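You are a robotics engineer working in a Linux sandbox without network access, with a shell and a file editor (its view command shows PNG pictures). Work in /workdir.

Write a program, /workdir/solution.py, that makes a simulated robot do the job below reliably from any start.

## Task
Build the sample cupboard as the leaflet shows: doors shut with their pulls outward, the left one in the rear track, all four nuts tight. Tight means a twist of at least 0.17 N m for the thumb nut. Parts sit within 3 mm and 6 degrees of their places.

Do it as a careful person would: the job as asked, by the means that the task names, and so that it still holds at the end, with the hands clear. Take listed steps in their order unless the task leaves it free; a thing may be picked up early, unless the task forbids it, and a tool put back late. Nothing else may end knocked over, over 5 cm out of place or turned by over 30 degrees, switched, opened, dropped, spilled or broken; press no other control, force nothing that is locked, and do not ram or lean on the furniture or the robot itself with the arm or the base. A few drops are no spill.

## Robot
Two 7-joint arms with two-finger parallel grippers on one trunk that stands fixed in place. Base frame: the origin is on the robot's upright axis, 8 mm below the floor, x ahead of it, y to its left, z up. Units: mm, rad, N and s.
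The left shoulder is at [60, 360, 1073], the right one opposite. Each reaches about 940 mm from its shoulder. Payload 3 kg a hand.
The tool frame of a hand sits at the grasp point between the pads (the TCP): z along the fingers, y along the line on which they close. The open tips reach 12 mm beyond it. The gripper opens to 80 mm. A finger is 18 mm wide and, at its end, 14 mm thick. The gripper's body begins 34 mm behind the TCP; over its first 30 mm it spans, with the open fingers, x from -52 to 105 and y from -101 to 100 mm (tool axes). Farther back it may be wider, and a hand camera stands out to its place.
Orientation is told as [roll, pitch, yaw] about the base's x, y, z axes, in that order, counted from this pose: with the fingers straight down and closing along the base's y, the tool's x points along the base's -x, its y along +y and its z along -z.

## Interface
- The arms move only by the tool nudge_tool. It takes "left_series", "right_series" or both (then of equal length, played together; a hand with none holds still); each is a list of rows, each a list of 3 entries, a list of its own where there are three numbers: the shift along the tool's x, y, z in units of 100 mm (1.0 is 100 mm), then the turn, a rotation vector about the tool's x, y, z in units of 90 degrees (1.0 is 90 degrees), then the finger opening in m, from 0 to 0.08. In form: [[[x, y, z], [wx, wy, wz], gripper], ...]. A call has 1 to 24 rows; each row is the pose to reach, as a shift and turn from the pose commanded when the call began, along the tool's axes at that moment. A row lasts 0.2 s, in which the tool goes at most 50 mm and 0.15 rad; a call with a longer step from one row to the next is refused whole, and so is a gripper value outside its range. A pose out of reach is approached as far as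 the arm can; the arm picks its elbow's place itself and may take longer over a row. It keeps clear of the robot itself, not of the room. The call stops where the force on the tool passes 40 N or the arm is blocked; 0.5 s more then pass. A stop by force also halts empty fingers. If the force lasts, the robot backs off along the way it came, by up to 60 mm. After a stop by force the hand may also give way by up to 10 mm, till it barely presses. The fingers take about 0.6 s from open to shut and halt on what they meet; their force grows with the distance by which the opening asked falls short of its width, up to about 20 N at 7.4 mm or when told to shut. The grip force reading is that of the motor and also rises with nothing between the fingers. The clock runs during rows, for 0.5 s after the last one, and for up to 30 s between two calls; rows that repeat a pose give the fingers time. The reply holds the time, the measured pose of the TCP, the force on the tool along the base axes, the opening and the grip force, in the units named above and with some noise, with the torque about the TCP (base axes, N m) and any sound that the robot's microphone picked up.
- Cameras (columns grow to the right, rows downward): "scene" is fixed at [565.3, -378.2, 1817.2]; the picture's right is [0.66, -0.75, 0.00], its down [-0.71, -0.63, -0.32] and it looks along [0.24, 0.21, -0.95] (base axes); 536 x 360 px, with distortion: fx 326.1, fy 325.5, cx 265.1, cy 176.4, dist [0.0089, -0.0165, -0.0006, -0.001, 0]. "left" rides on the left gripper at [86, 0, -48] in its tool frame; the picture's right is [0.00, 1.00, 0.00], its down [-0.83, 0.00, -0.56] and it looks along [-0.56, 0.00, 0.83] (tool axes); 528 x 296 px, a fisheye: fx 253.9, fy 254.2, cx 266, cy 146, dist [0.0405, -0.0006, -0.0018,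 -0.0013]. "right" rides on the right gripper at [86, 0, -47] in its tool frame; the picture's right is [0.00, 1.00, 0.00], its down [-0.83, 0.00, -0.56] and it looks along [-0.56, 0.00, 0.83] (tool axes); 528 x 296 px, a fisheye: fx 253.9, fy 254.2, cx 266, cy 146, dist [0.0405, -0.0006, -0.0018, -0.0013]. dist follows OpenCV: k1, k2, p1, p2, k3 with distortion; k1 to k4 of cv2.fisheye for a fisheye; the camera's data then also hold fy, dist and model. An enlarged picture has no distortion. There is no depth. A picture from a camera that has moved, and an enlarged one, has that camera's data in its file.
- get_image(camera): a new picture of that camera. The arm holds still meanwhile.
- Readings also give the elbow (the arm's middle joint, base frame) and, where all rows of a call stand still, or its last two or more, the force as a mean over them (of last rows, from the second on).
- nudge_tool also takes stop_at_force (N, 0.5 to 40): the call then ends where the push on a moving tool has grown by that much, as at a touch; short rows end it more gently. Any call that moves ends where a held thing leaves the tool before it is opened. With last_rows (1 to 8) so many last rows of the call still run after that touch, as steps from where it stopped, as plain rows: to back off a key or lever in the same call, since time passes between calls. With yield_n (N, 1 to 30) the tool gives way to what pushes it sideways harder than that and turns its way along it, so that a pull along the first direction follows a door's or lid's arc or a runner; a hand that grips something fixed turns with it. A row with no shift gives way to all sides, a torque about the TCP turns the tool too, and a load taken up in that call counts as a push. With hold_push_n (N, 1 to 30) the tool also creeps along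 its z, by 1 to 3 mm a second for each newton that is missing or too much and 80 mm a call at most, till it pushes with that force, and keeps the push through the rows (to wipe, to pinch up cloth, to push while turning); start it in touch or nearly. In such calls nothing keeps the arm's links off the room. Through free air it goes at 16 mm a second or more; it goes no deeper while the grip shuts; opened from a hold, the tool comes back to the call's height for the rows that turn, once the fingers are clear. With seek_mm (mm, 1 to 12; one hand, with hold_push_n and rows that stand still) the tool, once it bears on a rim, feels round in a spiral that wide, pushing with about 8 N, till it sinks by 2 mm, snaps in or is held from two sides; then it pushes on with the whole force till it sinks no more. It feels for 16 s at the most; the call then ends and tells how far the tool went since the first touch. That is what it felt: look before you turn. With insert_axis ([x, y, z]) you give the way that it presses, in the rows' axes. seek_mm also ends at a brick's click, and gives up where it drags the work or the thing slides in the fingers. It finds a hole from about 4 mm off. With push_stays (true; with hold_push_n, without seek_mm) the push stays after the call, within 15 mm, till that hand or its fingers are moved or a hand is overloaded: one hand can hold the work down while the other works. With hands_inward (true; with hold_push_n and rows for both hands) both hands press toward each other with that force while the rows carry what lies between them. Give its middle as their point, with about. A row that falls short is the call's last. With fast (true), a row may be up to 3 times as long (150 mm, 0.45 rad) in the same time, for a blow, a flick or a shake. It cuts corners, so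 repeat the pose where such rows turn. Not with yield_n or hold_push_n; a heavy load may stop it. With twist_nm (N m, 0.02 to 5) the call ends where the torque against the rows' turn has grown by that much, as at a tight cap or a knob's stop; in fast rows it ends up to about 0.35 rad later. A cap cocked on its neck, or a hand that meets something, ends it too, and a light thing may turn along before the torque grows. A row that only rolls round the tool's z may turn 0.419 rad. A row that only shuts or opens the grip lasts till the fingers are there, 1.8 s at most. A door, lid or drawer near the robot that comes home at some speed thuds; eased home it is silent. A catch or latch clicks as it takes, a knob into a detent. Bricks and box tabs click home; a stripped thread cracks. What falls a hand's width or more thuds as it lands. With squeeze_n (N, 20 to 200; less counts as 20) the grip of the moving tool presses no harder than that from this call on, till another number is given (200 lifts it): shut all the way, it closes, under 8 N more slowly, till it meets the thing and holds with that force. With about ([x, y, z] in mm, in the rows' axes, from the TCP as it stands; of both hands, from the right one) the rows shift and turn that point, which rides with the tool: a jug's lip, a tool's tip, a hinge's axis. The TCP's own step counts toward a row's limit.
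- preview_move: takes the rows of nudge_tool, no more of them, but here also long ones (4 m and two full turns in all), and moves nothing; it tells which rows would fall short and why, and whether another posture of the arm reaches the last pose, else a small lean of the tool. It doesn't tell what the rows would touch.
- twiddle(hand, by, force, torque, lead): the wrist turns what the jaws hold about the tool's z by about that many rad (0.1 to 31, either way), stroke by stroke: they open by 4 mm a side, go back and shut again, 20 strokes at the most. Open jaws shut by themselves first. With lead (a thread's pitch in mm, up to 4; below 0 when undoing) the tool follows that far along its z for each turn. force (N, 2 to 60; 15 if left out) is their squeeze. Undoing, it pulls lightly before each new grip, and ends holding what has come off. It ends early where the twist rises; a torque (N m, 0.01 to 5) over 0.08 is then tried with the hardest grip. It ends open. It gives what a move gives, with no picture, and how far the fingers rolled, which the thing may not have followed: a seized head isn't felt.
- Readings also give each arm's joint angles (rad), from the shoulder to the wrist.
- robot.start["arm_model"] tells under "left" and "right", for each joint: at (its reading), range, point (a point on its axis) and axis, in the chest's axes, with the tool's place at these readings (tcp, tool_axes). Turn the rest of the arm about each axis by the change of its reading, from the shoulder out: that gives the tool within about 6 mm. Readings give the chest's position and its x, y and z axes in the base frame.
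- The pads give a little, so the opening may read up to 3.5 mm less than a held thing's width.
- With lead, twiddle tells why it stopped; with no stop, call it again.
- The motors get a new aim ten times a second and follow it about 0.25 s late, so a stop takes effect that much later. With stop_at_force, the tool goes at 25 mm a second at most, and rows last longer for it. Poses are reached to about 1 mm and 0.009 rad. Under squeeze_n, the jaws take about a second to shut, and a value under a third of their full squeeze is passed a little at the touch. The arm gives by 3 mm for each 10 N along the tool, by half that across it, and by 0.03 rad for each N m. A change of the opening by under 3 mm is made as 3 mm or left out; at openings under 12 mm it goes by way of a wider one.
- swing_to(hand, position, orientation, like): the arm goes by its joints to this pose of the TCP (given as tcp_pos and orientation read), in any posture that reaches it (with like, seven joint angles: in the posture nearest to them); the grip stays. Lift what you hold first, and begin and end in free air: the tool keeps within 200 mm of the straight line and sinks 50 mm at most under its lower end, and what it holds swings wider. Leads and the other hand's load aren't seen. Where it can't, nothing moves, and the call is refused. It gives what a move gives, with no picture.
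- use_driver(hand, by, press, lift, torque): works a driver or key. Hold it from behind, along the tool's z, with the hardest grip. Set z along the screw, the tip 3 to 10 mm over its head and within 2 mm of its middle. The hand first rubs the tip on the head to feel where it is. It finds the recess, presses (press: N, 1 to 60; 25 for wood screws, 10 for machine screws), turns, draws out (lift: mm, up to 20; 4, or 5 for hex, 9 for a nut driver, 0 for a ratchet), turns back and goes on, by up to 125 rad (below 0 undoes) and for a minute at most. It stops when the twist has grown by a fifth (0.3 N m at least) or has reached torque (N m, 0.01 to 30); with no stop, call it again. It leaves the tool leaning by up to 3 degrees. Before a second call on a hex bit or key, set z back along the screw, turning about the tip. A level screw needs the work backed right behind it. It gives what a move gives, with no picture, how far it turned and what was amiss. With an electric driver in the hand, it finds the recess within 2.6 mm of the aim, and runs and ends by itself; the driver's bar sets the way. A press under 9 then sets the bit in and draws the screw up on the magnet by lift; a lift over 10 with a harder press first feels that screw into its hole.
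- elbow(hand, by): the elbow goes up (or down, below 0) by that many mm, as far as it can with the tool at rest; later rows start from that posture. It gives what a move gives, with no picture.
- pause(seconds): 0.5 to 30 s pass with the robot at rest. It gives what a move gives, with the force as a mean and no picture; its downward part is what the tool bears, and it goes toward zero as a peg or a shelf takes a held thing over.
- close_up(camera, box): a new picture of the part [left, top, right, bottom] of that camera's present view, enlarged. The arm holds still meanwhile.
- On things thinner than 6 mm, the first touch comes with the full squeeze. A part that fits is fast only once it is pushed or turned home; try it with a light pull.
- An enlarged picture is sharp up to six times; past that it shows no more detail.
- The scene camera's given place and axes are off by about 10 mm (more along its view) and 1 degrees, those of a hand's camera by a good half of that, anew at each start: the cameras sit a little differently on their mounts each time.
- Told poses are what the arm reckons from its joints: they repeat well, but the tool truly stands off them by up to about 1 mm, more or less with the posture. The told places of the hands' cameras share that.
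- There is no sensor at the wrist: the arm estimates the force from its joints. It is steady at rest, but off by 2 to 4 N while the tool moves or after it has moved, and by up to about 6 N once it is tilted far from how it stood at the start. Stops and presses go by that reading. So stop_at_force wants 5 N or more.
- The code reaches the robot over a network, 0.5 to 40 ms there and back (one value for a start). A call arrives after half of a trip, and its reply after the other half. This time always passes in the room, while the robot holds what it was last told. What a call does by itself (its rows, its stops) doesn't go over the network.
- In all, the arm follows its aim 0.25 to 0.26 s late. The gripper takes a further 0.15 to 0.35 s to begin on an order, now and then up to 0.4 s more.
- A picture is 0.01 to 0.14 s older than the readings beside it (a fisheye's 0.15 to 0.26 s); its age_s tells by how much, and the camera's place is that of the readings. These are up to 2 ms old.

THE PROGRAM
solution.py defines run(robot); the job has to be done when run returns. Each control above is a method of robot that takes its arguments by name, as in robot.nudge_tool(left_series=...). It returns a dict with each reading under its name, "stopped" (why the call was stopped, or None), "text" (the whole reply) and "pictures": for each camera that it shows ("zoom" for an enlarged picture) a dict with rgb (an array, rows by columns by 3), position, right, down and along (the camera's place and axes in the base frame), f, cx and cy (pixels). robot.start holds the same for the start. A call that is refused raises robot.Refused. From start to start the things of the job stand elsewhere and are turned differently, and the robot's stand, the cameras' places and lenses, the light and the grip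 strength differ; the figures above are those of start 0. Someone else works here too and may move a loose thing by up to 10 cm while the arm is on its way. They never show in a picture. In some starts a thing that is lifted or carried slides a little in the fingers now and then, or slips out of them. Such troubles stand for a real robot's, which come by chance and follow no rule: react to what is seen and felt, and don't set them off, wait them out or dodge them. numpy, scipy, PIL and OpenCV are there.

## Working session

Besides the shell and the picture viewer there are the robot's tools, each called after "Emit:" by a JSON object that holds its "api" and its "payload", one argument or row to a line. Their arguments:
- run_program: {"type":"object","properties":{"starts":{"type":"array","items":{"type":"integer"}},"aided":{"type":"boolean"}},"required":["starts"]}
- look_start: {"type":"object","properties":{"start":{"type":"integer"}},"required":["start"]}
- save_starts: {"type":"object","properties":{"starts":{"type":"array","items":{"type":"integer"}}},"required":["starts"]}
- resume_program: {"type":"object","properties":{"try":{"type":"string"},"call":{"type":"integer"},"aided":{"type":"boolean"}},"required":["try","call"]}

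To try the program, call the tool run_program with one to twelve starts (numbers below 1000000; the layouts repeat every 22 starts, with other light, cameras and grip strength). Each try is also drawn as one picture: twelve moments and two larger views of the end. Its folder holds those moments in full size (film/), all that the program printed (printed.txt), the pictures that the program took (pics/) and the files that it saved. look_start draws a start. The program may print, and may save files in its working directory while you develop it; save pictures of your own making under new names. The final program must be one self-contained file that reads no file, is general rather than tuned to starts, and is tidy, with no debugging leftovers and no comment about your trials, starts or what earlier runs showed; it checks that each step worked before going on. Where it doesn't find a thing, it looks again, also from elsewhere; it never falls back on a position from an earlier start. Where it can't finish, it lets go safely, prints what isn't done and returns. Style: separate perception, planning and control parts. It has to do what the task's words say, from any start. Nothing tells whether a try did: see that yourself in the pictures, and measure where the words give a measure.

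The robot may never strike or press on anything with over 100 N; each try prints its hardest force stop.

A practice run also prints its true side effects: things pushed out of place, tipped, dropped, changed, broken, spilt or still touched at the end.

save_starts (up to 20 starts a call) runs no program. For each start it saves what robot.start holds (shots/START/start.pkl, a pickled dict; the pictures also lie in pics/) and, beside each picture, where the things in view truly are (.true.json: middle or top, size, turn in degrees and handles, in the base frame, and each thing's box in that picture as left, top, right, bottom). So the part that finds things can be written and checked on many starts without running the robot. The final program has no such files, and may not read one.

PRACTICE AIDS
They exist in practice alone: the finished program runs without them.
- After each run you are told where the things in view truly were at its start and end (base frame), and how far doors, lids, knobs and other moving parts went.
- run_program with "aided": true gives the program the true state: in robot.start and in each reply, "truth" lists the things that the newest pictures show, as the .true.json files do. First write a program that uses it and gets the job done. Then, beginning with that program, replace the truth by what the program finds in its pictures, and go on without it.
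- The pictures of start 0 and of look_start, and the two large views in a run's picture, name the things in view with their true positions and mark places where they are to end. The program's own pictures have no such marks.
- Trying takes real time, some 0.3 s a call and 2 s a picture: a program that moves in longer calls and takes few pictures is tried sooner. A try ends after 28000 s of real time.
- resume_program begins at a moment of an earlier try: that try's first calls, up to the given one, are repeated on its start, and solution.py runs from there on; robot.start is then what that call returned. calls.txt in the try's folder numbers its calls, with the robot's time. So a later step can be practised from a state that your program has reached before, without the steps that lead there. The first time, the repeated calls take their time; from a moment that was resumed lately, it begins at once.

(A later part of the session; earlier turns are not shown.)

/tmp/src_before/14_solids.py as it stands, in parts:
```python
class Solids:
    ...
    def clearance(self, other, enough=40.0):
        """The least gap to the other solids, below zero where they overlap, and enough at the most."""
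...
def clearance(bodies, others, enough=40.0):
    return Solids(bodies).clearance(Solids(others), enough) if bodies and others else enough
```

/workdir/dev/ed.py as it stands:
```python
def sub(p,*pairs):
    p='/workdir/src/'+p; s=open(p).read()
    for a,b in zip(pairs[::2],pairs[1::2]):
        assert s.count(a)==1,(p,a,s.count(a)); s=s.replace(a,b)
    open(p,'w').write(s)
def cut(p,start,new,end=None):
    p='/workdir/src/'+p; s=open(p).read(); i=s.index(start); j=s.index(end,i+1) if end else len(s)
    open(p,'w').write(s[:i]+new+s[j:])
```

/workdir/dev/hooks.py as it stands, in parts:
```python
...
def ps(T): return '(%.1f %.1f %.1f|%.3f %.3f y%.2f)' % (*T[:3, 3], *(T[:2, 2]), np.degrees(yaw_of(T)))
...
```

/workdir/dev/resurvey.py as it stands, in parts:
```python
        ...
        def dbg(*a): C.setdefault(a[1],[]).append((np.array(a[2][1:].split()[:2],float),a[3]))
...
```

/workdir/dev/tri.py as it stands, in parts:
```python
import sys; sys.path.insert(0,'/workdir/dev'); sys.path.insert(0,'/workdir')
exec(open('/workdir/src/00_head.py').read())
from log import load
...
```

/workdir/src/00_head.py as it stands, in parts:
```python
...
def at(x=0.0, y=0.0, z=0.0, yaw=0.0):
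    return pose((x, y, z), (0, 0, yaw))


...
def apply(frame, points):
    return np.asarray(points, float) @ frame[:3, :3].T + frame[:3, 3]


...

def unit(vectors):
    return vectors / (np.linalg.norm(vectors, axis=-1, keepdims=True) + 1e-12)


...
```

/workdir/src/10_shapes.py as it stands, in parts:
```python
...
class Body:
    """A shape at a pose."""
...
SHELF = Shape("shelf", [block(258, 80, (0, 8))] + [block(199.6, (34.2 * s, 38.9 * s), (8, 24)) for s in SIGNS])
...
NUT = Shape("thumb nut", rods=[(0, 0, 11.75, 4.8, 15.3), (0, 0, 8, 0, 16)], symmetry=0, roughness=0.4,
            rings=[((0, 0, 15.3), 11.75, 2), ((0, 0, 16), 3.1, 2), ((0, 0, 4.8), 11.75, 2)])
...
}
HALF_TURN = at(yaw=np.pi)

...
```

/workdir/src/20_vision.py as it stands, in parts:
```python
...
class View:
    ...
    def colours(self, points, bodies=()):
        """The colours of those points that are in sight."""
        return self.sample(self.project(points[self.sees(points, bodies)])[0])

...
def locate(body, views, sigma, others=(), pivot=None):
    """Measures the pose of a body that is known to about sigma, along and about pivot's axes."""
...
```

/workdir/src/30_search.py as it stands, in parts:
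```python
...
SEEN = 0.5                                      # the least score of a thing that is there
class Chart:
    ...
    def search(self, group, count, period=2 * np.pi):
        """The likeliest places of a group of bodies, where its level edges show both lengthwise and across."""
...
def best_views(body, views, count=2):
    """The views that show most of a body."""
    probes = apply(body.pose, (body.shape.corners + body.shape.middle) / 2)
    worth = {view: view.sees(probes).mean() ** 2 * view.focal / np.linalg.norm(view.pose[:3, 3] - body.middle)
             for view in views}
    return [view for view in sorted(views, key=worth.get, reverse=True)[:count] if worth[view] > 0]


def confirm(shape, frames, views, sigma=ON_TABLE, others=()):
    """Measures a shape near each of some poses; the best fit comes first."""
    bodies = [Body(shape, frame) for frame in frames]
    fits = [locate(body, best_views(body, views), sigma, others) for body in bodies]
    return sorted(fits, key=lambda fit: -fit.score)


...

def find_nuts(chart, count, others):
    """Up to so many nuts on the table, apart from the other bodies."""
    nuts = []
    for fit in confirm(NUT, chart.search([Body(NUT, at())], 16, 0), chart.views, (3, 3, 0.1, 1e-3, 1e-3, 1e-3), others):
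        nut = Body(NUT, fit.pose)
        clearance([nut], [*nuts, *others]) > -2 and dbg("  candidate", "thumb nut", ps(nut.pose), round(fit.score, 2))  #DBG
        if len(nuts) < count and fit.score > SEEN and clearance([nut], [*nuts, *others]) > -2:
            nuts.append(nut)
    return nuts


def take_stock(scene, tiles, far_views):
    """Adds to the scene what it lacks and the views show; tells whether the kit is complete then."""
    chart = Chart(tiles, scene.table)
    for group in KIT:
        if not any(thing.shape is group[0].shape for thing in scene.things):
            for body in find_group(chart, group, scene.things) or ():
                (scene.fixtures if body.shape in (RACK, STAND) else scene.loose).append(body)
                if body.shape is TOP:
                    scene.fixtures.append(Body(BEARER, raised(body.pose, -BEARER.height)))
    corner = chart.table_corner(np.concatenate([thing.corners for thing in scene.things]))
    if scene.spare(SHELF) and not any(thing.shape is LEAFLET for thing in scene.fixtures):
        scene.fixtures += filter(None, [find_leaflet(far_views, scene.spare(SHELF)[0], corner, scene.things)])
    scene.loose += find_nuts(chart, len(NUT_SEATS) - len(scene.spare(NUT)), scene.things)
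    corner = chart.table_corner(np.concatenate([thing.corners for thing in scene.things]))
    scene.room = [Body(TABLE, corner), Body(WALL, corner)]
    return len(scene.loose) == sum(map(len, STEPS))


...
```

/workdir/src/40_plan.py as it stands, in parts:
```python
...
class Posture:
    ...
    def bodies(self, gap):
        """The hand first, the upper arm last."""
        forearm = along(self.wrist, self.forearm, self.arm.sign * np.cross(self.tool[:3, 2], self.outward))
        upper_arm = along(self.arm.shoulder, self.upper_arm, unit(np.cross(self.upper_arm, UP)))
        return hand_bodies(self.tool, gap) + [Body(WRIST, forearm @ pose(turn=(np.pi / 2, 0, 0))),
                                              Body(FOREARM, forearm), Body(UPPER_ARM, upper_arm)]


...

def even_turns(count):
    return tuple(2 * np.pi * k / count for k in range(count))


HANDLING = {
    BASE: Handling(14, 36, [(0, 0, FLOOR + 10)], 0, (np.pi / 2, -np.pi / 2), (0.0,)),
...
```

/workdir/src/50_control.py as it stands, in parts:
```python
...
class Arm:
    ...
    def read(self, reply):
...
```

View /tmp/a.png

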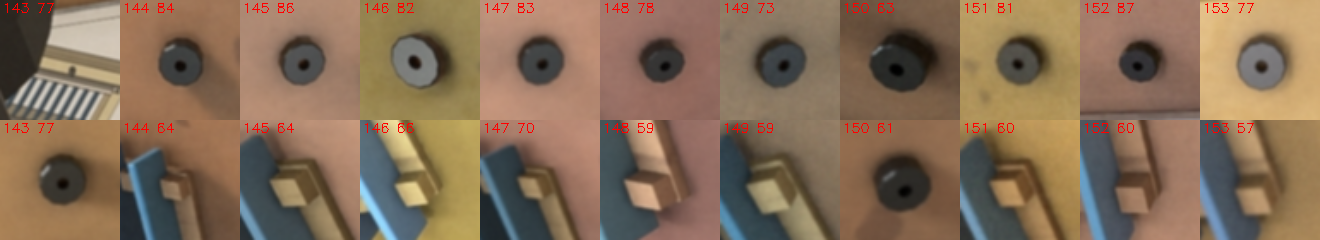

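```bash
cd /workdir && python3 - <<'E'
exec(open('/workdir/dev/ed.py').read())
cut('30_search.py','def find_nuts','''def find_nuts(chart, count, others):
    """Up to so many nuts on the table, apart from the other bodies."""
    nuts, places = [], [place for place in chart.search([Body(NUT, at())], 24, 0) if clearance([Body(NUT, place)], others) > -5]
    for fit in confirm(NUT, places, chart.views, (3, 3, 0.1, 1e-3, 1e-3, 1e-3), others):
        nut = Body(NUT, fit.pose)
        clearance([nut], [*nuts, *others]) > -2 and dbg("  candidate", "thumb nut", ps(nut.pose), round(fit.score, 2))  #DBG
        if len(nuts) < count and fit.score > SEEN and clearance([nut], [*nuts, *others]) > -2:
            nuts.append(nut)
    return nuts


''','def take_stock')
sub('30_search.py','''def confirm(shape''','''def plainness(body, view, others):
    """From 0 to 1: how well a body's upper face shows as one colour that stands out from the ground all round it."""
    if body.shape not in PLAIN_FACES:
        return 1.0
    face, ground = (view.colours(apply(body.pose, points), [body, *others]) for points in PLAIN_FACES[body.shape])
    if min(len(face), len(ground)) < 6:
        return 0.0
    face, ground = (np.linalg.norm(colours - np.median(face, axis=0), axis=1) for colours in (face, ground))
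    return float(np.mean(ground[:, None] > 1.5 * face))


def confirm(shape''','''    bodies = [Body(shape, frame) for frame in frames]
    fits = [locate(body, best_views(body, views), sigma, others) for body in bodies]
    return''','''    fits = []
    for frame in frames:
        chosen = best_views(Body(shape, frame), views)
        fit = locate(Body(shape, frame), chosen, sigma, others)
        fit.score *= max((plainness(Body(shape, fit.pose), view, others) for view in chosen), default=0.0)
        fits.append(fit)
    return''')
sub('10_shapes.py','''HALF_TURN = at''','''# Points on the upper face of a part that has few edges to go by, and on the ground round it.
PLAIN_FACES = {
    NUT: [[apply(at(yaw=yaw), point) for yaw in even_turns(16)] for point in ((7.5, 0, 17), (20, 0, 0))],
    SHELF: [list(itertools.product((-120, -108, -60, 0, 60, 108, 120), (-20, 0, 20), [9])),
            [*itertools.product((-136, 136), range(-30, 31, 15), [0]), *itertools.product((-115, 0, 115), (-48, 48), [0])]],
}
HALF_TURN = at''')
sub('40_plan.py','''def even_turns(count):
    return tuple(2 * np.pi * k / count for k in range(count))


''','')
sub('00_head.py','def unit(','''def even_turns(count):
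    return tuple(2 * np.pi * k / count for k in range(count))


def unit(''')
E
cat > dev/surveys.sh <<'E'
cd /workdir; rm -f /tmp/nut?_*; R=$(cd runs; ls -d $@)
python3 dev/resurvey.py $(echo "$R" | awk 'NR%2') > /tmp/o1 2>&1 & python3 dev/resurvey.py $(echo "$R" | awk 'NR%2==0') > /tmp/o2 2>&1; wait; sort /tmp/o1 /tmp/o2
E
bash dev/surveys.sh '011_*' '016_*' '018_*' | sed -E 's/ra#.*(sh#[^ ]* [^ ]*).*nuts/\1/; s/corner.*//; s/True//' | paste - - -
```

```text
                                                           ~~~~~~~~~~^^^^^^^^^^^^^^^^^^^^^^^^^^^^^^^^^	                                                           ~~~~~~~~~~^^^^^^^^^^^^^^^^^^^^^^^^^^^^^^^^^	                      ~~~~~~~~~^^^^^^^^^^^^^^^^^^^^^^^^^^^^^^^^^^^^^
                      ~~~~~~~~~^^^^^^^^^^^^^^^^^^^^^^^^^^^^^^^^^^^^^	                    ~~~~~~~~~~~~^^^^^^^^^^^^^^^^^^^^^^^^^^^^^^^^^^^^^^^^^^^	                    ~~~~~~~~~~~~^^^^^^^^^^^^^^^^^^^^^^^^^^^^^^^^^^^^^^^^^^^
                   ~~~~~~~~~^^^^^^^^^^^^^^^^^^^^^^^^^^^^^^^^^^^^^^^^^^^^^^^^^^^^^^^^^^^^^	                   ~~~~~~~~~^^^^^^^^^^^^^^^^^^^^^^^^^^^^^^^^^^^^^^^^^^^^^^^^^^^^^^^^^^^^^	                 ~~~^^^^^^^^^^^^^^^^^^^^^^^^^^^^^^^^^^^^^^^^^^^^^^^^^^^^^^^^^^^^^^^^^^^^^^^^^^^^^^^^^^
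                 ~~~^^^^^^^^^^^^^^^^^^^^^^^^^^^^^^^^^^^^^^^^^^^^^^^^^^^^^^^^^^^^^^^^^^^^^^^^^^^^^^^^^^	               ~~~~~~~^^^^^^^^^^^^^^^^^^^^^^^^^^^^^^^^^^^^^^^^^^^^^^^^^^^^^^^^^^^^^^^^^	               ~~~~~~~^^^^^^^^^^^^^^^^^^^^^^^^^^^^^^^^^^^^^^^^^^^^^^^^^^^^^^^^^^^^^^^^^
           ~~~~~~~~~~~^^^^^^^^^^^^^^^^^^^^^^^^^^^^^^^^^^^^^^^^^^^^^^^^^^^^	           ~~~~~~~~~~~^^^^^^^^^^^^^^^^^^^^^^^^^^^^^^^^^^^^^^^^^^^^^^^^^^^^	    ^^^^^^^^^^^^
    ^^^^^^^^^^^^	    face, ground = (view.colours(apply(body.pose, points), [body, *others]) for points in PLAIN_FACES[body.shape])	    face, ground = (view.colours(apply(body.pose, points), [body, *others]) for points in PLAIN_FACES[body.shape])
    face, ground = (view.colours(apply(body.pose, points), [body, *others]) for points in PLAIN_FACES[body.shape])	    face, ground = (view.colours(apply(body.pose, points), [body, *others]) for points in PLAIN_FACES[body.shape])	    fit.score *= max((plainness(Body(shape, fit.pose), view, others) for view in chosen), default=0.0)
    fit.score *= max((plainness(Body(shape, fit.pose), view, others) for view in chosen), default=0.0)	    fit.score *= max((plainness(Body(shape, fit.pose), view, others) for view in chosen), default=0.0)	    fit.score *= max((plainness(Body(shape, fit.pose), view, others) for view in chosen), default=0.0)
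    for fit in confirm(NUT, places, chart.views, (3, 3, 0.1, 1e-3, 1e-3, 1e-3), others):	    for fit in confirm(NUT, places, chart.views, (3, 3, 0.1, 1e-3, 1e-3, 1e-3), others):	    grid = np.asarray(pixels, np.float32).reshape(len(pixels), -1, 2)
    grid = np.asarray(pixels, np.float32).reshape(len(pixels), -1, 2)	    return self.sample(self.project(points[self.sees(points, bodies)])[0])	    return self.sample(self.project(points[self.sees(points, bodies)])[0])
    sc=Scene(job.scene.base); sc.table=job.scene.table; ok=take_stock(sc,tiles,[v[-1] for v in looks]); out=[]	    sc=Scene(job.scene.base); sc.table=job.scene.table; ok=take_stock(sc,tiles,[v[-1] for v in looks]); out=[]	    scene.loose += find_nuts(chart, len(NUT_SEATS) - len(scene.spare(NUT)), scene.things)
    scene.loose += find_nuts(chart, len(NUT_SEATS) - len(scene.spare(NUT)), scene.things)	  File "/workdir/dev/resurvey.py", line 18, in <module>	  File "/workdir/dev/resurvey.py", line 18, in <module>
  File "/workdir/src/20_vision.py", line 61, in sample	  File "/workdir/src/20_vision.py", line 61, in sample	  File "/workdir/src/20_vision.py", line 69, in colours
  File "/workdir/src/20_vision.py", line 69, in colours	  File "/workdir/src/30_search.py", line 117, in <genexpr>	  File "/workdir/src/30_search.py", line 117, in <genexpr>
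  File "/workdir/src/30_search.py", line 117, in plainness	  File "/workdir/src/30_search.py", line 117, in plainness	  File "/workdir/src/30_search.py", line 130, in <genexpr>
  File "/workdir/src/30_search.py", line 130, in <genexpr>	  File "/workdir/src/30_search.py", line 130, in confirm	  File "/workdir/src/30_search.py", line 130, in confirm
  File "/workdir/src/30_search.py", line 187, in find_nuts	  File "/workdir/src/30_search.py", line 187, in find_nuts	  File "/workdir/src/30_search.py", line 207, in take_stock
  File "/workdir/src/30_search.py", line 207, in take_stock	Traceback (most recent call last):	Traceback (most recent call last):
ValueError: cannot reshape array of size 0 into shape (0,newaxis,2)	ValueError: cannot reshape array of size 0 into shape (0,newaxis,2)	
```

```bash
cd /workdir && ls && wc -l src/* && cat src/00_head.py src/10_shapes.py src/12_robot.py
```

```text
__pycache__
build.py
dev
mont.py
pics
runs
shots
solution.py
src
start0
   118 src/00_head.py
   223 src/10_shapes.py
    79 src/12_robot.py
    41 src/14_solids.py
   154 src/16_cupboard.py
   332 src/20_vision.py
   275 src/30_search.py
   498 src/40_plan.py
   218 src/50_control.py
    51 src/52_mover.py
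   186 src/54_survey.py
   191 src/56_fitter.py
   135 src/60_job.py
  2501 total
"""Builds the sample cupboard with two arms.

The file has five parts: geometry, the kit's shapes, perception, planning and
control; the job at its end ties them together. Units are mm, rad, N and s.
A pose is a 4 x 4 matrix; unless said otherwise it is given in the base frame.
"""
import itertools
from contextlib import suppress
from dataclasses import dataclass, replace
from functools import cache, cached_property

import cv2
import numpy as np
from scipy.spatial import cKDTree
from scipy.spatial.transform import Rotation

# ======================================================================
# Geometry
# ======================================================================

UP = np.array([0.0, 0.0, 1.0])
SIDES = ("left", "right")
FINGERS_DOWN = np.diag([-1.0, 1.0, -1.0, 1.0])


def pose(shift=(0, 0, 0), turn=(0, 0, 0)):
    """The pose with this position and rotation vector."""
    out = np.eye(4)
    out[:3, :3] = cv2.Rodrigues(np.array(turn, float))[0]
    out[:3, 3] = shift
    return out


def at(x=0.0, y=0.0, z=0.0, yaw=0.0):
    return pose((x, y, z), (0, 0, yaw))


def raised(frame, height):
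    return at(z=height) @ frame


def inverse(frame):
    out = np.eye(4)
    out[:3, :3] = frame[:3, :3].T
    out[:3, 3] = -frame[:3, :3].T @ frame[:3, 3]
    return out


def apply(frame, points):
    return np.asarray(points, float) @ frame[:3, :3].T + frame[:3, 3]


def turn_of(frame):
    return Rotation.from_matrix(frame[:3, :3]).as_rotvec()


def yaw_of(frame):
    return np.arctan2(frame[1, 0], frame[0, 0])


def tilt_of(frame):
    return np.arccos(np.clip(frame[2, 2], -1, 1))


def upright(frame):
    return at(*frame[:3, 3], yaw=yaw_of(frame))


def wrap(angle, period=2 * np.pi):
    return (angle + period / 2) % period - period / 2


def even_turns(count):
    return tuple(2 * np.pi * k / count for k in range(count))


def unit(vectors):
    return vectors / (np.linalg.norm(vectors, axis=-1, keepdims=True) + 1e-12)


def step_between(start, end):
    """Shift and turn from one pose to another, along the first one's axes."""
    relative = inverse(start) @ end
    return np.r_[relative[:3, 3], turn_of(relative)]


def stepped(frame, step):
    return frame @ pose(step[:3], step[3:])


def distance(start, end):
    """How far two poses are apart: (mm, rad)."""
    step = step_between(start, end)
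    return np.linalg.norm(step[:3]), np.linalg.norm(step[3:])


def between(start, end, length, angle):
    """Poses on the straight way to end, no farther apart than length and angle."""
    step = step_between(start, end)
    count = int(max(1, np.ceil(np.linalg.norm(step[:3]) / length),
                    np.ceil(np.linalg.norm(step[3:]) / angle)))
    return [stepped(start, step * k / count) for k in range(1, count + 1)]


def without(things, *unwanted):
    return [thing for thing in things if thing not in unwanted]


def placed(frame, position):
    """The same orientation at another position."""
    return at(*(position - frame[:3, 3])) @ frame


def spun(frame, yaw):
    """The pose turned on the spot about the upright."""
    return placed(at(yaw=yaw) @ frame, frame[:3, 3])


# ======================================================================
# The kit's shapes
# ======================================================================


def span(value):
    """A (low, high) pair, or a width that is centred on zero."""
    return (-value / 2, value / 2) if np.isscalar(value) else tuple(sorted(value))


def block(x, y, z):
    return np.array([span(x), span(y), span(z)], float).T


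def around(middle, width):
    return middle - width / 2, middle + width / 2


class Shape:
    """Blocks and upright cylinders, with the edges that a camera sees of them.

    The origin is the middle of the foot. rods are (x, y, radius, low, high),
    rings are (centre, radius, axis) and lines are pairs of points on a face.
    The true edges stray from these by about roughness.
    """

    def __init__(self, name, blocks=(), rods=(), rings=(), lines=(), symmetry=2, roughness=0.12):
        self.name, self.symmetry, self.roughness = name, symmetry, roughness
        self.blocks = np.array(blocks, float).reshape(-1, 2, 3)
        self.rods = np.array(rods, float).reshape(-1, 5)
        self.solids = np.array(list(self.blocks) + [
            block(around(x, 2 * r), around(y, 2 * r), (low, high)) for x, y, r, low, high in rods])
        self.low, self.high = self.solids[:, 0].min(0), self.solids[:, 1].max(0)
        self.middle = (self.low + self.high) / 2
        self.height = self.high[2]
        self.corners = np.array(list(itertools.product(*zip(self.low, self.high))))
        self.rounding = np.r_[np.zeros(len(self.blocks)), np.ptp(self.solids[len(self.blocks):], axis=1).min(1) / 2]
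        self.rings, self.lines = rings, lines

    @cached_property
    def pieces(self):
        pieces = [edge for low, high in self.blocks for edge in self._block_edges(low, high)]
        pieces += [self._line(*ends) for ends in self.lines]
        pieces += [arc for ring in self.rings for arc in self._ring(*ring)]
        return [piece for piece in pieces if len(piece[0])]

    @cached_property
    def edges(self):
        return self._joined(self.pieces)

    @staticmethod
    def _joined(pieces):
        numbers = [np.full(len(points), k) for k, (points, _) in enumerate(pieces)]
        return (np.concatenate([p for p, _ in pieces]), np.concatenate([t for _, t in pieces]),
                np.concatenate(numbers))

    @staticmethod
    def _line(start, end):
        start, end = np.array(start, float), np.array(end, float)
        length, tangent = np.linalg.norm(end - start), unit(end - start)
        along = np.linspace(1, length - 1, int(length - 0.9) if length > 3.5 else 0)
        return start + along[:, None] * tangent, np.tile(tangent, (len(along), 1))

    @staticmethod
    def _ring(centre, radius, axis):
        first, second = np.eye(3)[(axis + 1) % 3], np.eye(3)[(axis + 2) % 3]
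        angles = np.linspace(0, 2 * np.pi, 4 * int(2 * radius + 0.1), endpoint=False)
        for arc in np.split(angles[:, None], 4):
            yield (np.array(centre) + radius * (np.cos(arc) * first + np.sin(arc) * second),
                   np.cos(arc) * second - np.sin(arc) * first)

    def _block_edges(self, low, high):
        """The stretches of a block's edges that stick out of the whole shape."""
        for axis in range(3):
            others = [k for k in range(3) if k != axis]
            for corner in itertools.product(*[(low[k], high[k]) for k in others]):
                start, end = low.copy(), high.copy()
                start[others] = end[others] = corner
                points, tangents = self._line(start, end)
                filled = np.zeros(len(points), int)
                for signs in itertools.product((-0.2, 0.2), repeat=2):
                    probe = points[:, None].copy()
                    probe[:, 0, others] += signs
                    filled += ((probe > self.blocks[:, 0]) & (probe < self.blocks[:, 1])).all(2).any(1)
                yield points[filled == 1], tangents[filled == 1]

    def edges_from(self, eye):
        """Points, tangents and edge numbers, with the cylinders' outlines as seen from eye."""
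        if not len(self.rods):
            return self.edges
        pieces = list(self.pieces)
        for x, y, radius, low, high in self.rods:
            towards = np.arctan2(eye[1] - y, eye[0] - x)
            half = np.arccos(min(1.0, radius / (np.hypot(eye[0] - x, eye[1] - y) + 1e-9)))
            for angle in (towards - half, towards + half):
                u, v = x + radius * np.cos(angle), y + radius * np.sin(angle)
                pieces.append(self._line((u, v, low), (u, v, high)))
        return self._joined(pieces)

    def hides(self, points, eye, margin):
        """Which points the shape, grown by margin, hides from eye."""
        ray = eye - points
        ray[np.abs(ray) < 1e-9] = 1e-9

        def crossing(low, high, origin, way):
            a, b = (low - margin - origin) / way, (high + margin - origin) / way
            return np.maximum(np.minimum(a, b).max(-1), 0), np.minimum(np.maximum(a, b).min(-1), 1)

        hidden = np.zeros(len(points), bool)
        near = np.flatnonzero(np.less(*crossing(self.low, self.high, points, ray)))
        if not len(near):
            return hidden
        points, ray = points[near], ray[near]
        hit = np.less(*crossing(self.blocks[:, 0], self.blocks[:, 1], points[:, None], ray[:, None])).any(1)
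        for x, y, radius, low, high in self.rods:
            enter, leave = crossing(low, high, points[:, 2:], ray[:, 2:])
            offset, square = points[:, :2] - (x, y), (ray[:, :2] ** 2).sum(1)
            closest = np.clip(-(offset * ray[:, :2]).sum(1) / square, enter, leave)
            gap = np.linalg.norm(offset + closest[:, None] * ray[:, :2], axis=1)
            hit |= (enter < leave) & (gap < radius + margin)
        hidden[near] = hit
        return hidden


@dataclass(eq=False)
class Body:
    """A shape at a pose."""
    shape: Shape
    pose: np.ndarray

    @property
    def middle(self):
        return apply(self.pose, self.shape.middle)

    @property
    def corners(self):
        return apply(self.pose, self.shape.corners)

    def carries(self, part):
        """Whether the part stands on this body."""
        foot = apply(inverse(self.pose), part.pose[:3, 3]) - 4 * UP
        return bool(((foot > self.shape.low) & (foot < self.shape.high)).all()) and tilt_of(part.pose) < 0.2


def fluted_panel(name, width, height, flutes, blocks=(), rings=(), symmetry=2):
    """A twin-wall panel; the mouths of its flutes show in its upper and lower edge."""
    pitch = (width - 1.25) / flutes
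    lines = []
    for k, z in itertools.product(range(flutes), (0, height)):
        left, right = around((k - (flutes - 1) / 2) * pitch, pitch - 1.25)
        mouth = [(left, -2.75, z), (right, -2.75, z), (right, 2.75, z), (left, 2.75, z)]
        lines += list(zip(mouth, mouth[1:] + mouth[:1]))
    return Shape(name, [block(width, 8, (0, height)), *blocks], rings=rings, lines=lines, symmetry=symmetry)


FLOOR = 15.0            # the base plate's upper face above the table
ROD_TIP = 169.0
ROD_PLACES = [(x, y) for y in (55.0, -55.0) for x in (-135.0, 135.0)]
POST_HEIGHT = 130.0
ROOF = FLOOR + POST_HEIGHT + 10     # the top's upper face
SIGNS = (-1, 1)

# The cupboard's front is towards -y; its left side, seen from there, towards -x.
BASE = Shape(
    "base",
    [block(299.7, 139.7, (3.7, FLOOR))]
    + [block(around(x, 9.7), around(y, 9.7), (FLOOR, FLOOR + 14)) for x, y in ROD_PLACES]
    + [block(241.8, around(y, 1.95), (FLOOR, FLOOR + 20)) for y in (-66.6, -55, -43.4)]
    + [block(around(6 * s, 1.95), (-43, 40.5), (FLOOR, FLOOR + 15)) for s in SIGNS]
    + [block(13.95, (40.5, 42.4), (FLOOR, FLOOR + 15))],
    rods=[(x, y, 2.95, FLOOR + 14, ROD_TIP - 1.5) for x, y in ROD_PLACES],
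    rings=[((x, y, ROD_TIP - 0.3), 2.0, 2) for x, y in ROD_PLACES], symmetry=1)
POST = Shape(
    "corner post",
    [block((4.7 * a, 12.8 * a), (4.7 * b, 12.8 * b), (0, POST_HEIGHT)) for a in SIGNS for b in SIGNS]
    + [block((5.5 * s, 8 * s), 16, (0, POST_HEIGHT)) for s in SIGNS]
    + [block(16, (5.5 * s, 8 * s), (0, POST_HEIGHT)) for s in SIGNS], symmetry=4)
BACK = fluted_panel("back panel", 252.4, 129.4, 15)
SIDE = fluted_panel("side panel", 92.4, 129.4, 5, [block(59.8, (-16, -4), (61.3, 68.3))], symmetry=1)
DIVIDER = fluted_panel("divider", 78, 68, 5)
DOOR = fluted_panel("door", 128, 126, 8, symmetry=1,
                    rings=[((-42, 4.1 * s, 63), r, 1) for s in SIGNS for r in (8.4, 11.5)])
PANELS = (BACK, SIDE, DIVIDER, DOOR)
SHELF = Shape("shelf", [block(258, 80, (0, 8))] + [block(199.6, (34.2 * s, 38.9 * s), (8, 24)) for s in SIGNS])
TOP = Shape(
    "top",
    [block(299.7, 139.7, (0, 10)), block(110, 13.2, (32.8, 45.8))]
    + [block(around(46 * s, 11.4), 11.4, (10, 32.8)) for s in SIGNS]
    + [block(236, around(y, 2), (-8, 0)) for y in (-68.4, -41.6)],
    rings=[((x, y, 10), 4.05, 2) for x, y in ROD_PLACES], symmetry=1)
NUT = Shape("thumb nut", rods=[(0, 0, 11.75, 4.8, 15.3), (0, 0, 8, 0, 16)], symmetry=0, roughness=0.4,
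            rings=[((0, 0, 15.3), 11.75, 2), ((0, 0, 16), 3.1, 2), ((0, 0, 4.8), 11.75, 2)])
RACK_SLOTS = (-93, -31, 31, 93)
RACK = Shape("rack", [block(250, 216, (0, 8))]
             + [block(250, around(y + 9.8 * s, 9.8), (8, 30)) for y in RACK_SLOTS for s in SIGNS])
PEGS = (-90, -30, 30, 90)
STAND = Shape("stand", [block(240, 47.6, (0, 12))] + [block(around(x, 7.5), 7.5, (12, 37)) for x in PEGS])
BEARER = Shape("bearer", [block(240, 24, (0, 5))] + [block(around(100 * s, 20), 112, (0, 14)) for s in SIGNS])
LEAFLET = Shape("leaflet", [block(424, (0, 2), (0, 303))])

# The edges that tell a part's front from its back.
TELLTALES = {
    BASE: Shape("tracks", BASE.blocks[5:8]),
    SIDE: Shape("ledge", SIDE.blocks[1:]),
    DOOR: Shape("pull", [block(1, 1, (62, 63))], rings=DOOR.rings),
    TOP: Shape("rail", TOP.blocks[4:5]),
}
# Points on the upper face of a part that has few edges to go by, and on the ground round it.
PLAIN_FACES = {
    NUT: [[apply(at(yaw=yaw), point) for yaw in even_turns(16)] for point in ((7.5, 0, 17), (20, 0, 0))],
    SHELF: [list(itertools.product((-120, -108, -60, 0, 60, 108, 120), (-20, 0, 20), [9])),
            [*itertools.product((-136, 136), range(-30, 31, 15), [0]), *itertools.product((-115, 0, 115), (-48, 48), [0])]],
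}
HALF_TURN = at(yaw=np.pi)

# How the kit comes: each group's first member carries the others.
RACKED = [Body(RACK, at()), Body(DIVIDER, at(30, RACK_SLOTS[0], 9)), Body(BACK, at(0, RACK_SLOTS[3], 9))] + [
    Body(shape, at(x, y, 9)) for shape, x in ((SIDE, 80), (DOOR, -62)) for y in RACK_SLOTS[1:3]]
STANDING = [Body(STAND, at())] + [Body(POST, at(x, 0, 12)) for x in PEGS]
LEANING_LEAFLET = Body(LEAFLET, pose((0, 0, 2), (-np.pi / 6, 0, 0)))
KIT = [RACKED, STANDING, [Body(SHELF, at())], [Body(TOP, at(z=14))]]


# ======================================================================
# The robot's shapes
# ======================================================================

FINGER_TIP = 10.0       # how far the pads reach beyond the TCP
PAD_MIDDLE = 2.5
PAD_REAR = -5.3
WRIST_TO_TCP = 207.0
WRIST_OFFSET = 88.0
ELBOW_OFFSET = 82.5
UPPER_ARM_LENGTH = 316.0
FOREARM_LENGTH = 384.0
ELBOW_SIZE = 128.0      # the elbow's middle keeps at least so far from a wall

PALM = Shape("palm", [block(48, 203, (-66, -33.5)), block(64, 203, (-105, -60)), block((-53, 0), 90, (-100, -44))],
             rods=[(0, 0, 48, -WRIST_TO_TCP - 95, -70)])
CAMERA = Shape("camera", [block((20, 106), 64, (-95, -33.5))], rods=[(45, 45 * s, 24, -150, -100) for s in SIGNS])
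# Seen from the wrist, the elbow lies towards -z and the other arm towards +y.
WRIST = Shape("wrist", rods=[(0, 0, 52, -135, 65)])
FOREARM = Shape("forearm", rods=[(0, 90, 42, -270, 40), (0, 45, 52, -330, -130), (0, 0, 62, -FOREARM_LENGTH - 60, -150)])
UPPER_ARM = Shape("upper arm", rods=[(0, 0, 90, 0, UPPER_ARM_LENGTH + 90)])


@cache
def fingers(gap):
    return Shape("fingers", [block(width, (s * (gap / 2 + inner), s * (gap / 2 + outer)), z) for s in SIGNS
                             for width, inner, outer, z in ((18, 0, 14, (PAD_REAR, FINGER_TIP)),
                                                            (20, 7, 21, (-14, -5)), (22, 7, 27, (-34, -14)))])


@cache
def finger_marks(gap):
    """The edges of the fingertips that the hand's own camera sees clearly."""
    lines = [((9, 1, FINGER_TIP), (9, 13, FINGER_TIP)), ((9, 9.1, PAD_REAR), (9, 9.1, 9)),
             ((9, 14, PAD_REAR), (9, 14, 8)), ((-9, 0, PAD_REAR), (-9, 7, PAD_REAR)),
             ((9, 0, PAD_REAR), (9, 8, PAD_REAR))]
    return Shape("finger marks", [block(1, 1, (-60, -59))],
                 lines=[[(x, s * (gap / 2 + y), z) for x, y, z in line] for s in SIGNS for line in lines])


class Chain:
    """An arm's joints, from the model that the robot tells."""

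    def __init__(self, model, chest, tool):
        self.zero, self.tool = np.array(model["at"]), tool
        self.points, self.axes = apply(chest, model["point"]), unit(np.array(model["axis"]) @ chest[:3, :3].T)
        self.ranges = np.array(model["range"])

    def allows(self, joints):
        return (np.abs(joints - self.ranges.mean(1)) < np.ptp(self.ranges, axis=1) / 2 - 0.03).all()

    def forward(self, joints):
        """The tool's pose, the elbow, and how each joint moves the tool."""
        moved, points, axes = np.eye(4), [], []
        for point, axis, angle in zip(self.points, self.axes, joints - self.zero):
            points.append(apply(moved, point))
            axes.append(moved[:3, :3] @ axis)
            moved = moved @ pose(point, axis * angle) @ pose(-point)
        tool = moved @ self.tool
        return tool, points[3], np.c_[np.cross(axes, tool[:3, 3] - points), axes].T

    def reach(self, joints, goal):
        """The joint angles and the elbow at a nearby pose, reached as rows do it: with the least change."""
        for _ in range(3):
            tool, elbow, slope = self.forward(joints)
            joints = joints + np.linalg.pinv(slope) @ np.r_[(goal - tool)[:3, 3], turn_of(goal @ inverse(tool))]
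        return joints, elbow

    def swivels(self, joints, sign):
        """Joint angles and elbows as the arm swivels one way round with its tool at rest."""
        tool, _, slope = self.forward(joints)
        way = sign * np.linalg.svd(slope)[2][-1]
        for _ in range(8):
            idle = np.linalg.svd(self.forward(joints)[2])[2][-1]
            way = idle * np.sign(idle @ way)
            joints, elbow = self.reach(joints + 0.28 * way, tool)
            yield joints, elbow
```

```bash
cd /workdir && cat src/14_solids.py src/16_cupboard.py
```

```text
class Solids:
    """The solids of some bodies as rounded boxes, for measuring clearances."""

    def __init__(self, bodies):
        self.centres = np.concatenate([apply(b.pose, b.shape.solids.mean(1)) for b in bodies])
        self.axes = np.concatenate([np.broadcast_to(b.pose[:3, :3].T, (len(b.shape.solids), 3, 3)) for b in bodies])
        self.radii = np.concatenate([b.shape.rounding for b in bodies])
        sizes = np.concatenate([b.shape.solids[:, 1] - b.shape.solids[:, 0] for b in bodies])
        self.halves = sizes / 2 - self.radii[:, None]
        self.reach = (np.abs(self.axes) * self.halves[:, :, None]).sum(1) + self.radii[:, None]

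    def nearest(self, chosen, points):
        """The point of each chosen box that is nearest to a point."""
        axes, centres, halves = self.axes[chosen], self.centres[chosen], self.halves[chosen]
        local = np.einsum("nij,nj->ni", axes, points - centres).clip(-halves, halves)
        return centres + np.einsum("nij,ni->nj", axes, local)

    def clearance(self, other, enough=40.0):
        """The least gap to the other solids, below zero where they overlap, and enough at the most."""
        apart = np.abs(self.centres[:, None] - other.centres) - self.reach[:, None] - other.reach
        mine, theirs = np.nonzero((apart < enough).all(2))
        if not len(mine):
            return enough
        there = other.centres[theirs]
        for _ in range(3):
            here = self.nearest(mine, there)
            there = other.nearest(theirs, here)
        crossed = np.cross(self.axes[mine][:, :, None], other.axes[theirs][:, None]).reshape(-1, 9, 3)
        ways = np.concatenate([self.axes[mine], other.axes[theirs], crossed, (there - here)[:, None]], axis=1)
        ways = unit(ways + 1e-6 * UP)
        gaps = np.abs(np.einsum("nkj,nj->nk", ways, other.centres[theirs] - self.centres[mine]))
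        for solids, chosen in ((self, mine), (other, theirs)):
            gaps -= (np.abs(ways @ solids.axes[chosen].transpose(0, 2, 1)) * solids.halves[chosen][:, None]).sum(2)
            gaps -= solids.radii[chosen][:, None]
        return min(enough, gaps.max(1).min())


def clearance(bodies, others, enough=40.0):
    return Solids(bodies).clearance(Solids(others), enough) if bodies and others else enough


# ======================================================================
# The cupboard and the workplace
# ======================================================================

SAG = 12.0              # how far a part may have slid down in the fingers
THREAD = 6.5            # how far a nut is screwed down its rod
TOLERANCE = (2.7, 0.1)  # how far a fitted part may be off its place, and turned


class Trouble(Exception):
    """A step didn't work out."""


class Slipped(Trouble):
    """A part has left the fingers."""


class Missing(Trouble):
    """A part isn't where it should be."""

    def __init__(self, part, how="isn't where it was"):
        super().__init__(f"the {part.shape.name} {how}")
        self.part = part


@dataclass(eq=False)
class Seat:
    """A part's place on the base.

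    depth is how far the part goes down in its close fit, and posts are the seats
    of the posts whose slots guide it. It goes down slide mm along its x from its
    place, and is let go drop mm over it.
    """
    name: str
    shape: Shape
    pose: np.ndarray
    depth: float
    posts: tuple = ()
    slide: float = 0.0
    drop: float = 0.0

    @property
    def hover(self):
        """The height, a little over the rods, at which the part waits to be measured."""
        return ROD_TIP + 12 + SAG - self.pose[2, 3]


CORNERS = ("rear left", "rear right", "front left", "front right")
POST_SEATS = [Seat(f"{name} post", POST, at(x + 0.3 * np.sign(x), y + 0.3 * np.sign(y), FLOOR), 14)
              for name, (x, y) in zip(CORNERS, ROD_PLACES)]
BACK_SEAT = Seat("back panel", BACK, at(0, 55, FLOOR), POST_HEIGHT, tuple(POST_SEATS[:2]))
SIDE_SEATS = [Seat("left side panel", SIDE, at(-135, 0, FLOOR, np.pi / 2), POST_HEIGHT, tuple(POST_SEATS[::2])),
              Seat("right side panel", SIDE, at(135, 0, FLOOR, -np.pi / 2), POST_HEIGHT, tuple(POST_SEATS[1::2]))]
DIVIDER_SEAT = Seat("divider", DIVIDER, at(0, -0.8, FLOOR, np.pi / 2), 15)
SHELF_SEAT = Seat("shelf", SHELF, at(0, 0, FLOOR + 68.3), POST_HEIGHT - 68.3, drop=6)
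DOOR_SEATS = [Seat("left door", DOOR, at(-57.8, -49.2, FLOOR + 2), 18, slide=4),
              Seat("right door", DOOR, at(57.8, -60.8, FLOOR + 2, np.pi), 18, slide=4)]
TOP_SEAT = Seat("top", TOP, at(0, 0, FLOOR + POST_HEIGHT), ROD_TIP - FLOOR - POST_HEIGHT)
NUT_SEATS = [Seat(f"{name} nut", NUT, at(x, y, ROOF), ROD_TIP - ROOF, drop=THREAD - 0.5)
             for name, (x, y) in zip(CORNERS, ROD_PLACES)]
WALL_SEATS = [*POST_SEATS, BACK_SEAT, *SIDE_SEATS]
STEPS = [POST_SEATS, [BACK_SEAT], SIDE_SEATS, [DIVIDER_SEAT], [SHELF_SEAT],
         DOOR_SEATS[:1], DOOR_SEATS[1:], [TOP_SEAT], NUT_SEATS]


def is_in_place(part, frame, play=0.0):
    """Whether a part that is seen at frame is at its supposed pose, or up to play mm over it."""
    if frame is None:
        return False
    miss = apply(frame, part.shape.middle) - part.middle
    miss[2] -= np.clip(miss[2], 0, play)
    return np.linalg.norm(miss) < TOLERANCE[0] and distance(part.pose, frame)[1] < TOLERANCE[1]


TABLE = Shape("table", [block((0, 900), (-2500, 0), (-40, -1))])
WALL = Shape("wall", [block((-900, 900), (-12, 100), (-700, 1200))])


class Scene:
    """What is known of the things on the table."""

    def __init__(self, base):
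        self.base = base
        self.table = base.pose[2, 3]
        self.room = []          # the table and the wall at its left end
        self.fixtures = []      # things that are no part of the cupboard
        self.loose = []         # parts that are still to go in
        self.fitted = {}        # the part in each seat

    @property
    def cupboard(self):
        return [self.base, *self.fitted.values()]

    @property
    def things(self):
        return [*self.cupboard, *self.loose, *self.fixtures]

    @property
    def obstacles(self):
        return self.things + self.room

    @property
    def corner(self):
        """The table's front left corner, x pointing to its back."""
        return self.room[0].pose

    def edge_gap(self, body):
        """How far a body keeps from the table's front edge."""
        return apply(inverse(self.corner), body.corners)[:, 0].min()

    def is_over_base(self, body):
        return bool((np.abs(apply(inverse(self.base.pose), body.middle)) < BASE.high)[:2].all())

    def spare(self, shape):
        return [part for part in self.loose if part.shape is shape]

    def fit(self, seat, part):
        self.loose.remove(part)
        self.fitted[seat] = part

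    def unfit(self, seat, frame):
        """Takes note that the part for a seat isn't in it, but at frame."""
        self.loose.append(self.fitted.pop(seat))
        self.loose[-1].pose = frame

    def group_of(self, body):
        """The bodies that move with this one; the first carries the others."""
        groups = [[carrier, *[part for part in self.loose if carrier.carries(part)]]
                  for carrier in self.fixtures if carrier.shape in (RACK, STAND)]
        return next((group for group in [self.cupboard, *groups] if body in group), [body])

    def note(self, body, frame):
        """Takes note that a body is at frame; its group has slid along with it."""
        group = self.group_of(body)
        shift = frame @ inverse(body.pose)
        if body is not group[0]:
            shift = at(*frame[:2, 3], yaw=yaw_of(shift)) @ at(*-body.pose[:2, 3])
        for member in group:
            member.pose = shift @ member.pose
        body.pose = frame

    def place_of(self, seat):
        """The pose in which a part goes down into its seat."""
        place = self.base.pose @ seat.pose
        if not seat.posts:
            return place
        mouths = []
        for post in (self.fitted[post_seat] for post_seat in seat.posts):
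            slots = [(10.4 * x, 10.4 * y, POST_HEIGHT) for x, y in ((1, 0), (0, 1), (-1, 0), (0, -1))]
            mouths.append(min(apply(inverse(place) @ post.pose, slots), key=lambda mouth: abs(mouth[0])))
        middle, run = np.mean(mouths, axis=0), mouths[1] - mouths[0]
        return place @ at(*middle[:2], yaw=np.arctan(run[1] / run[0]))
```

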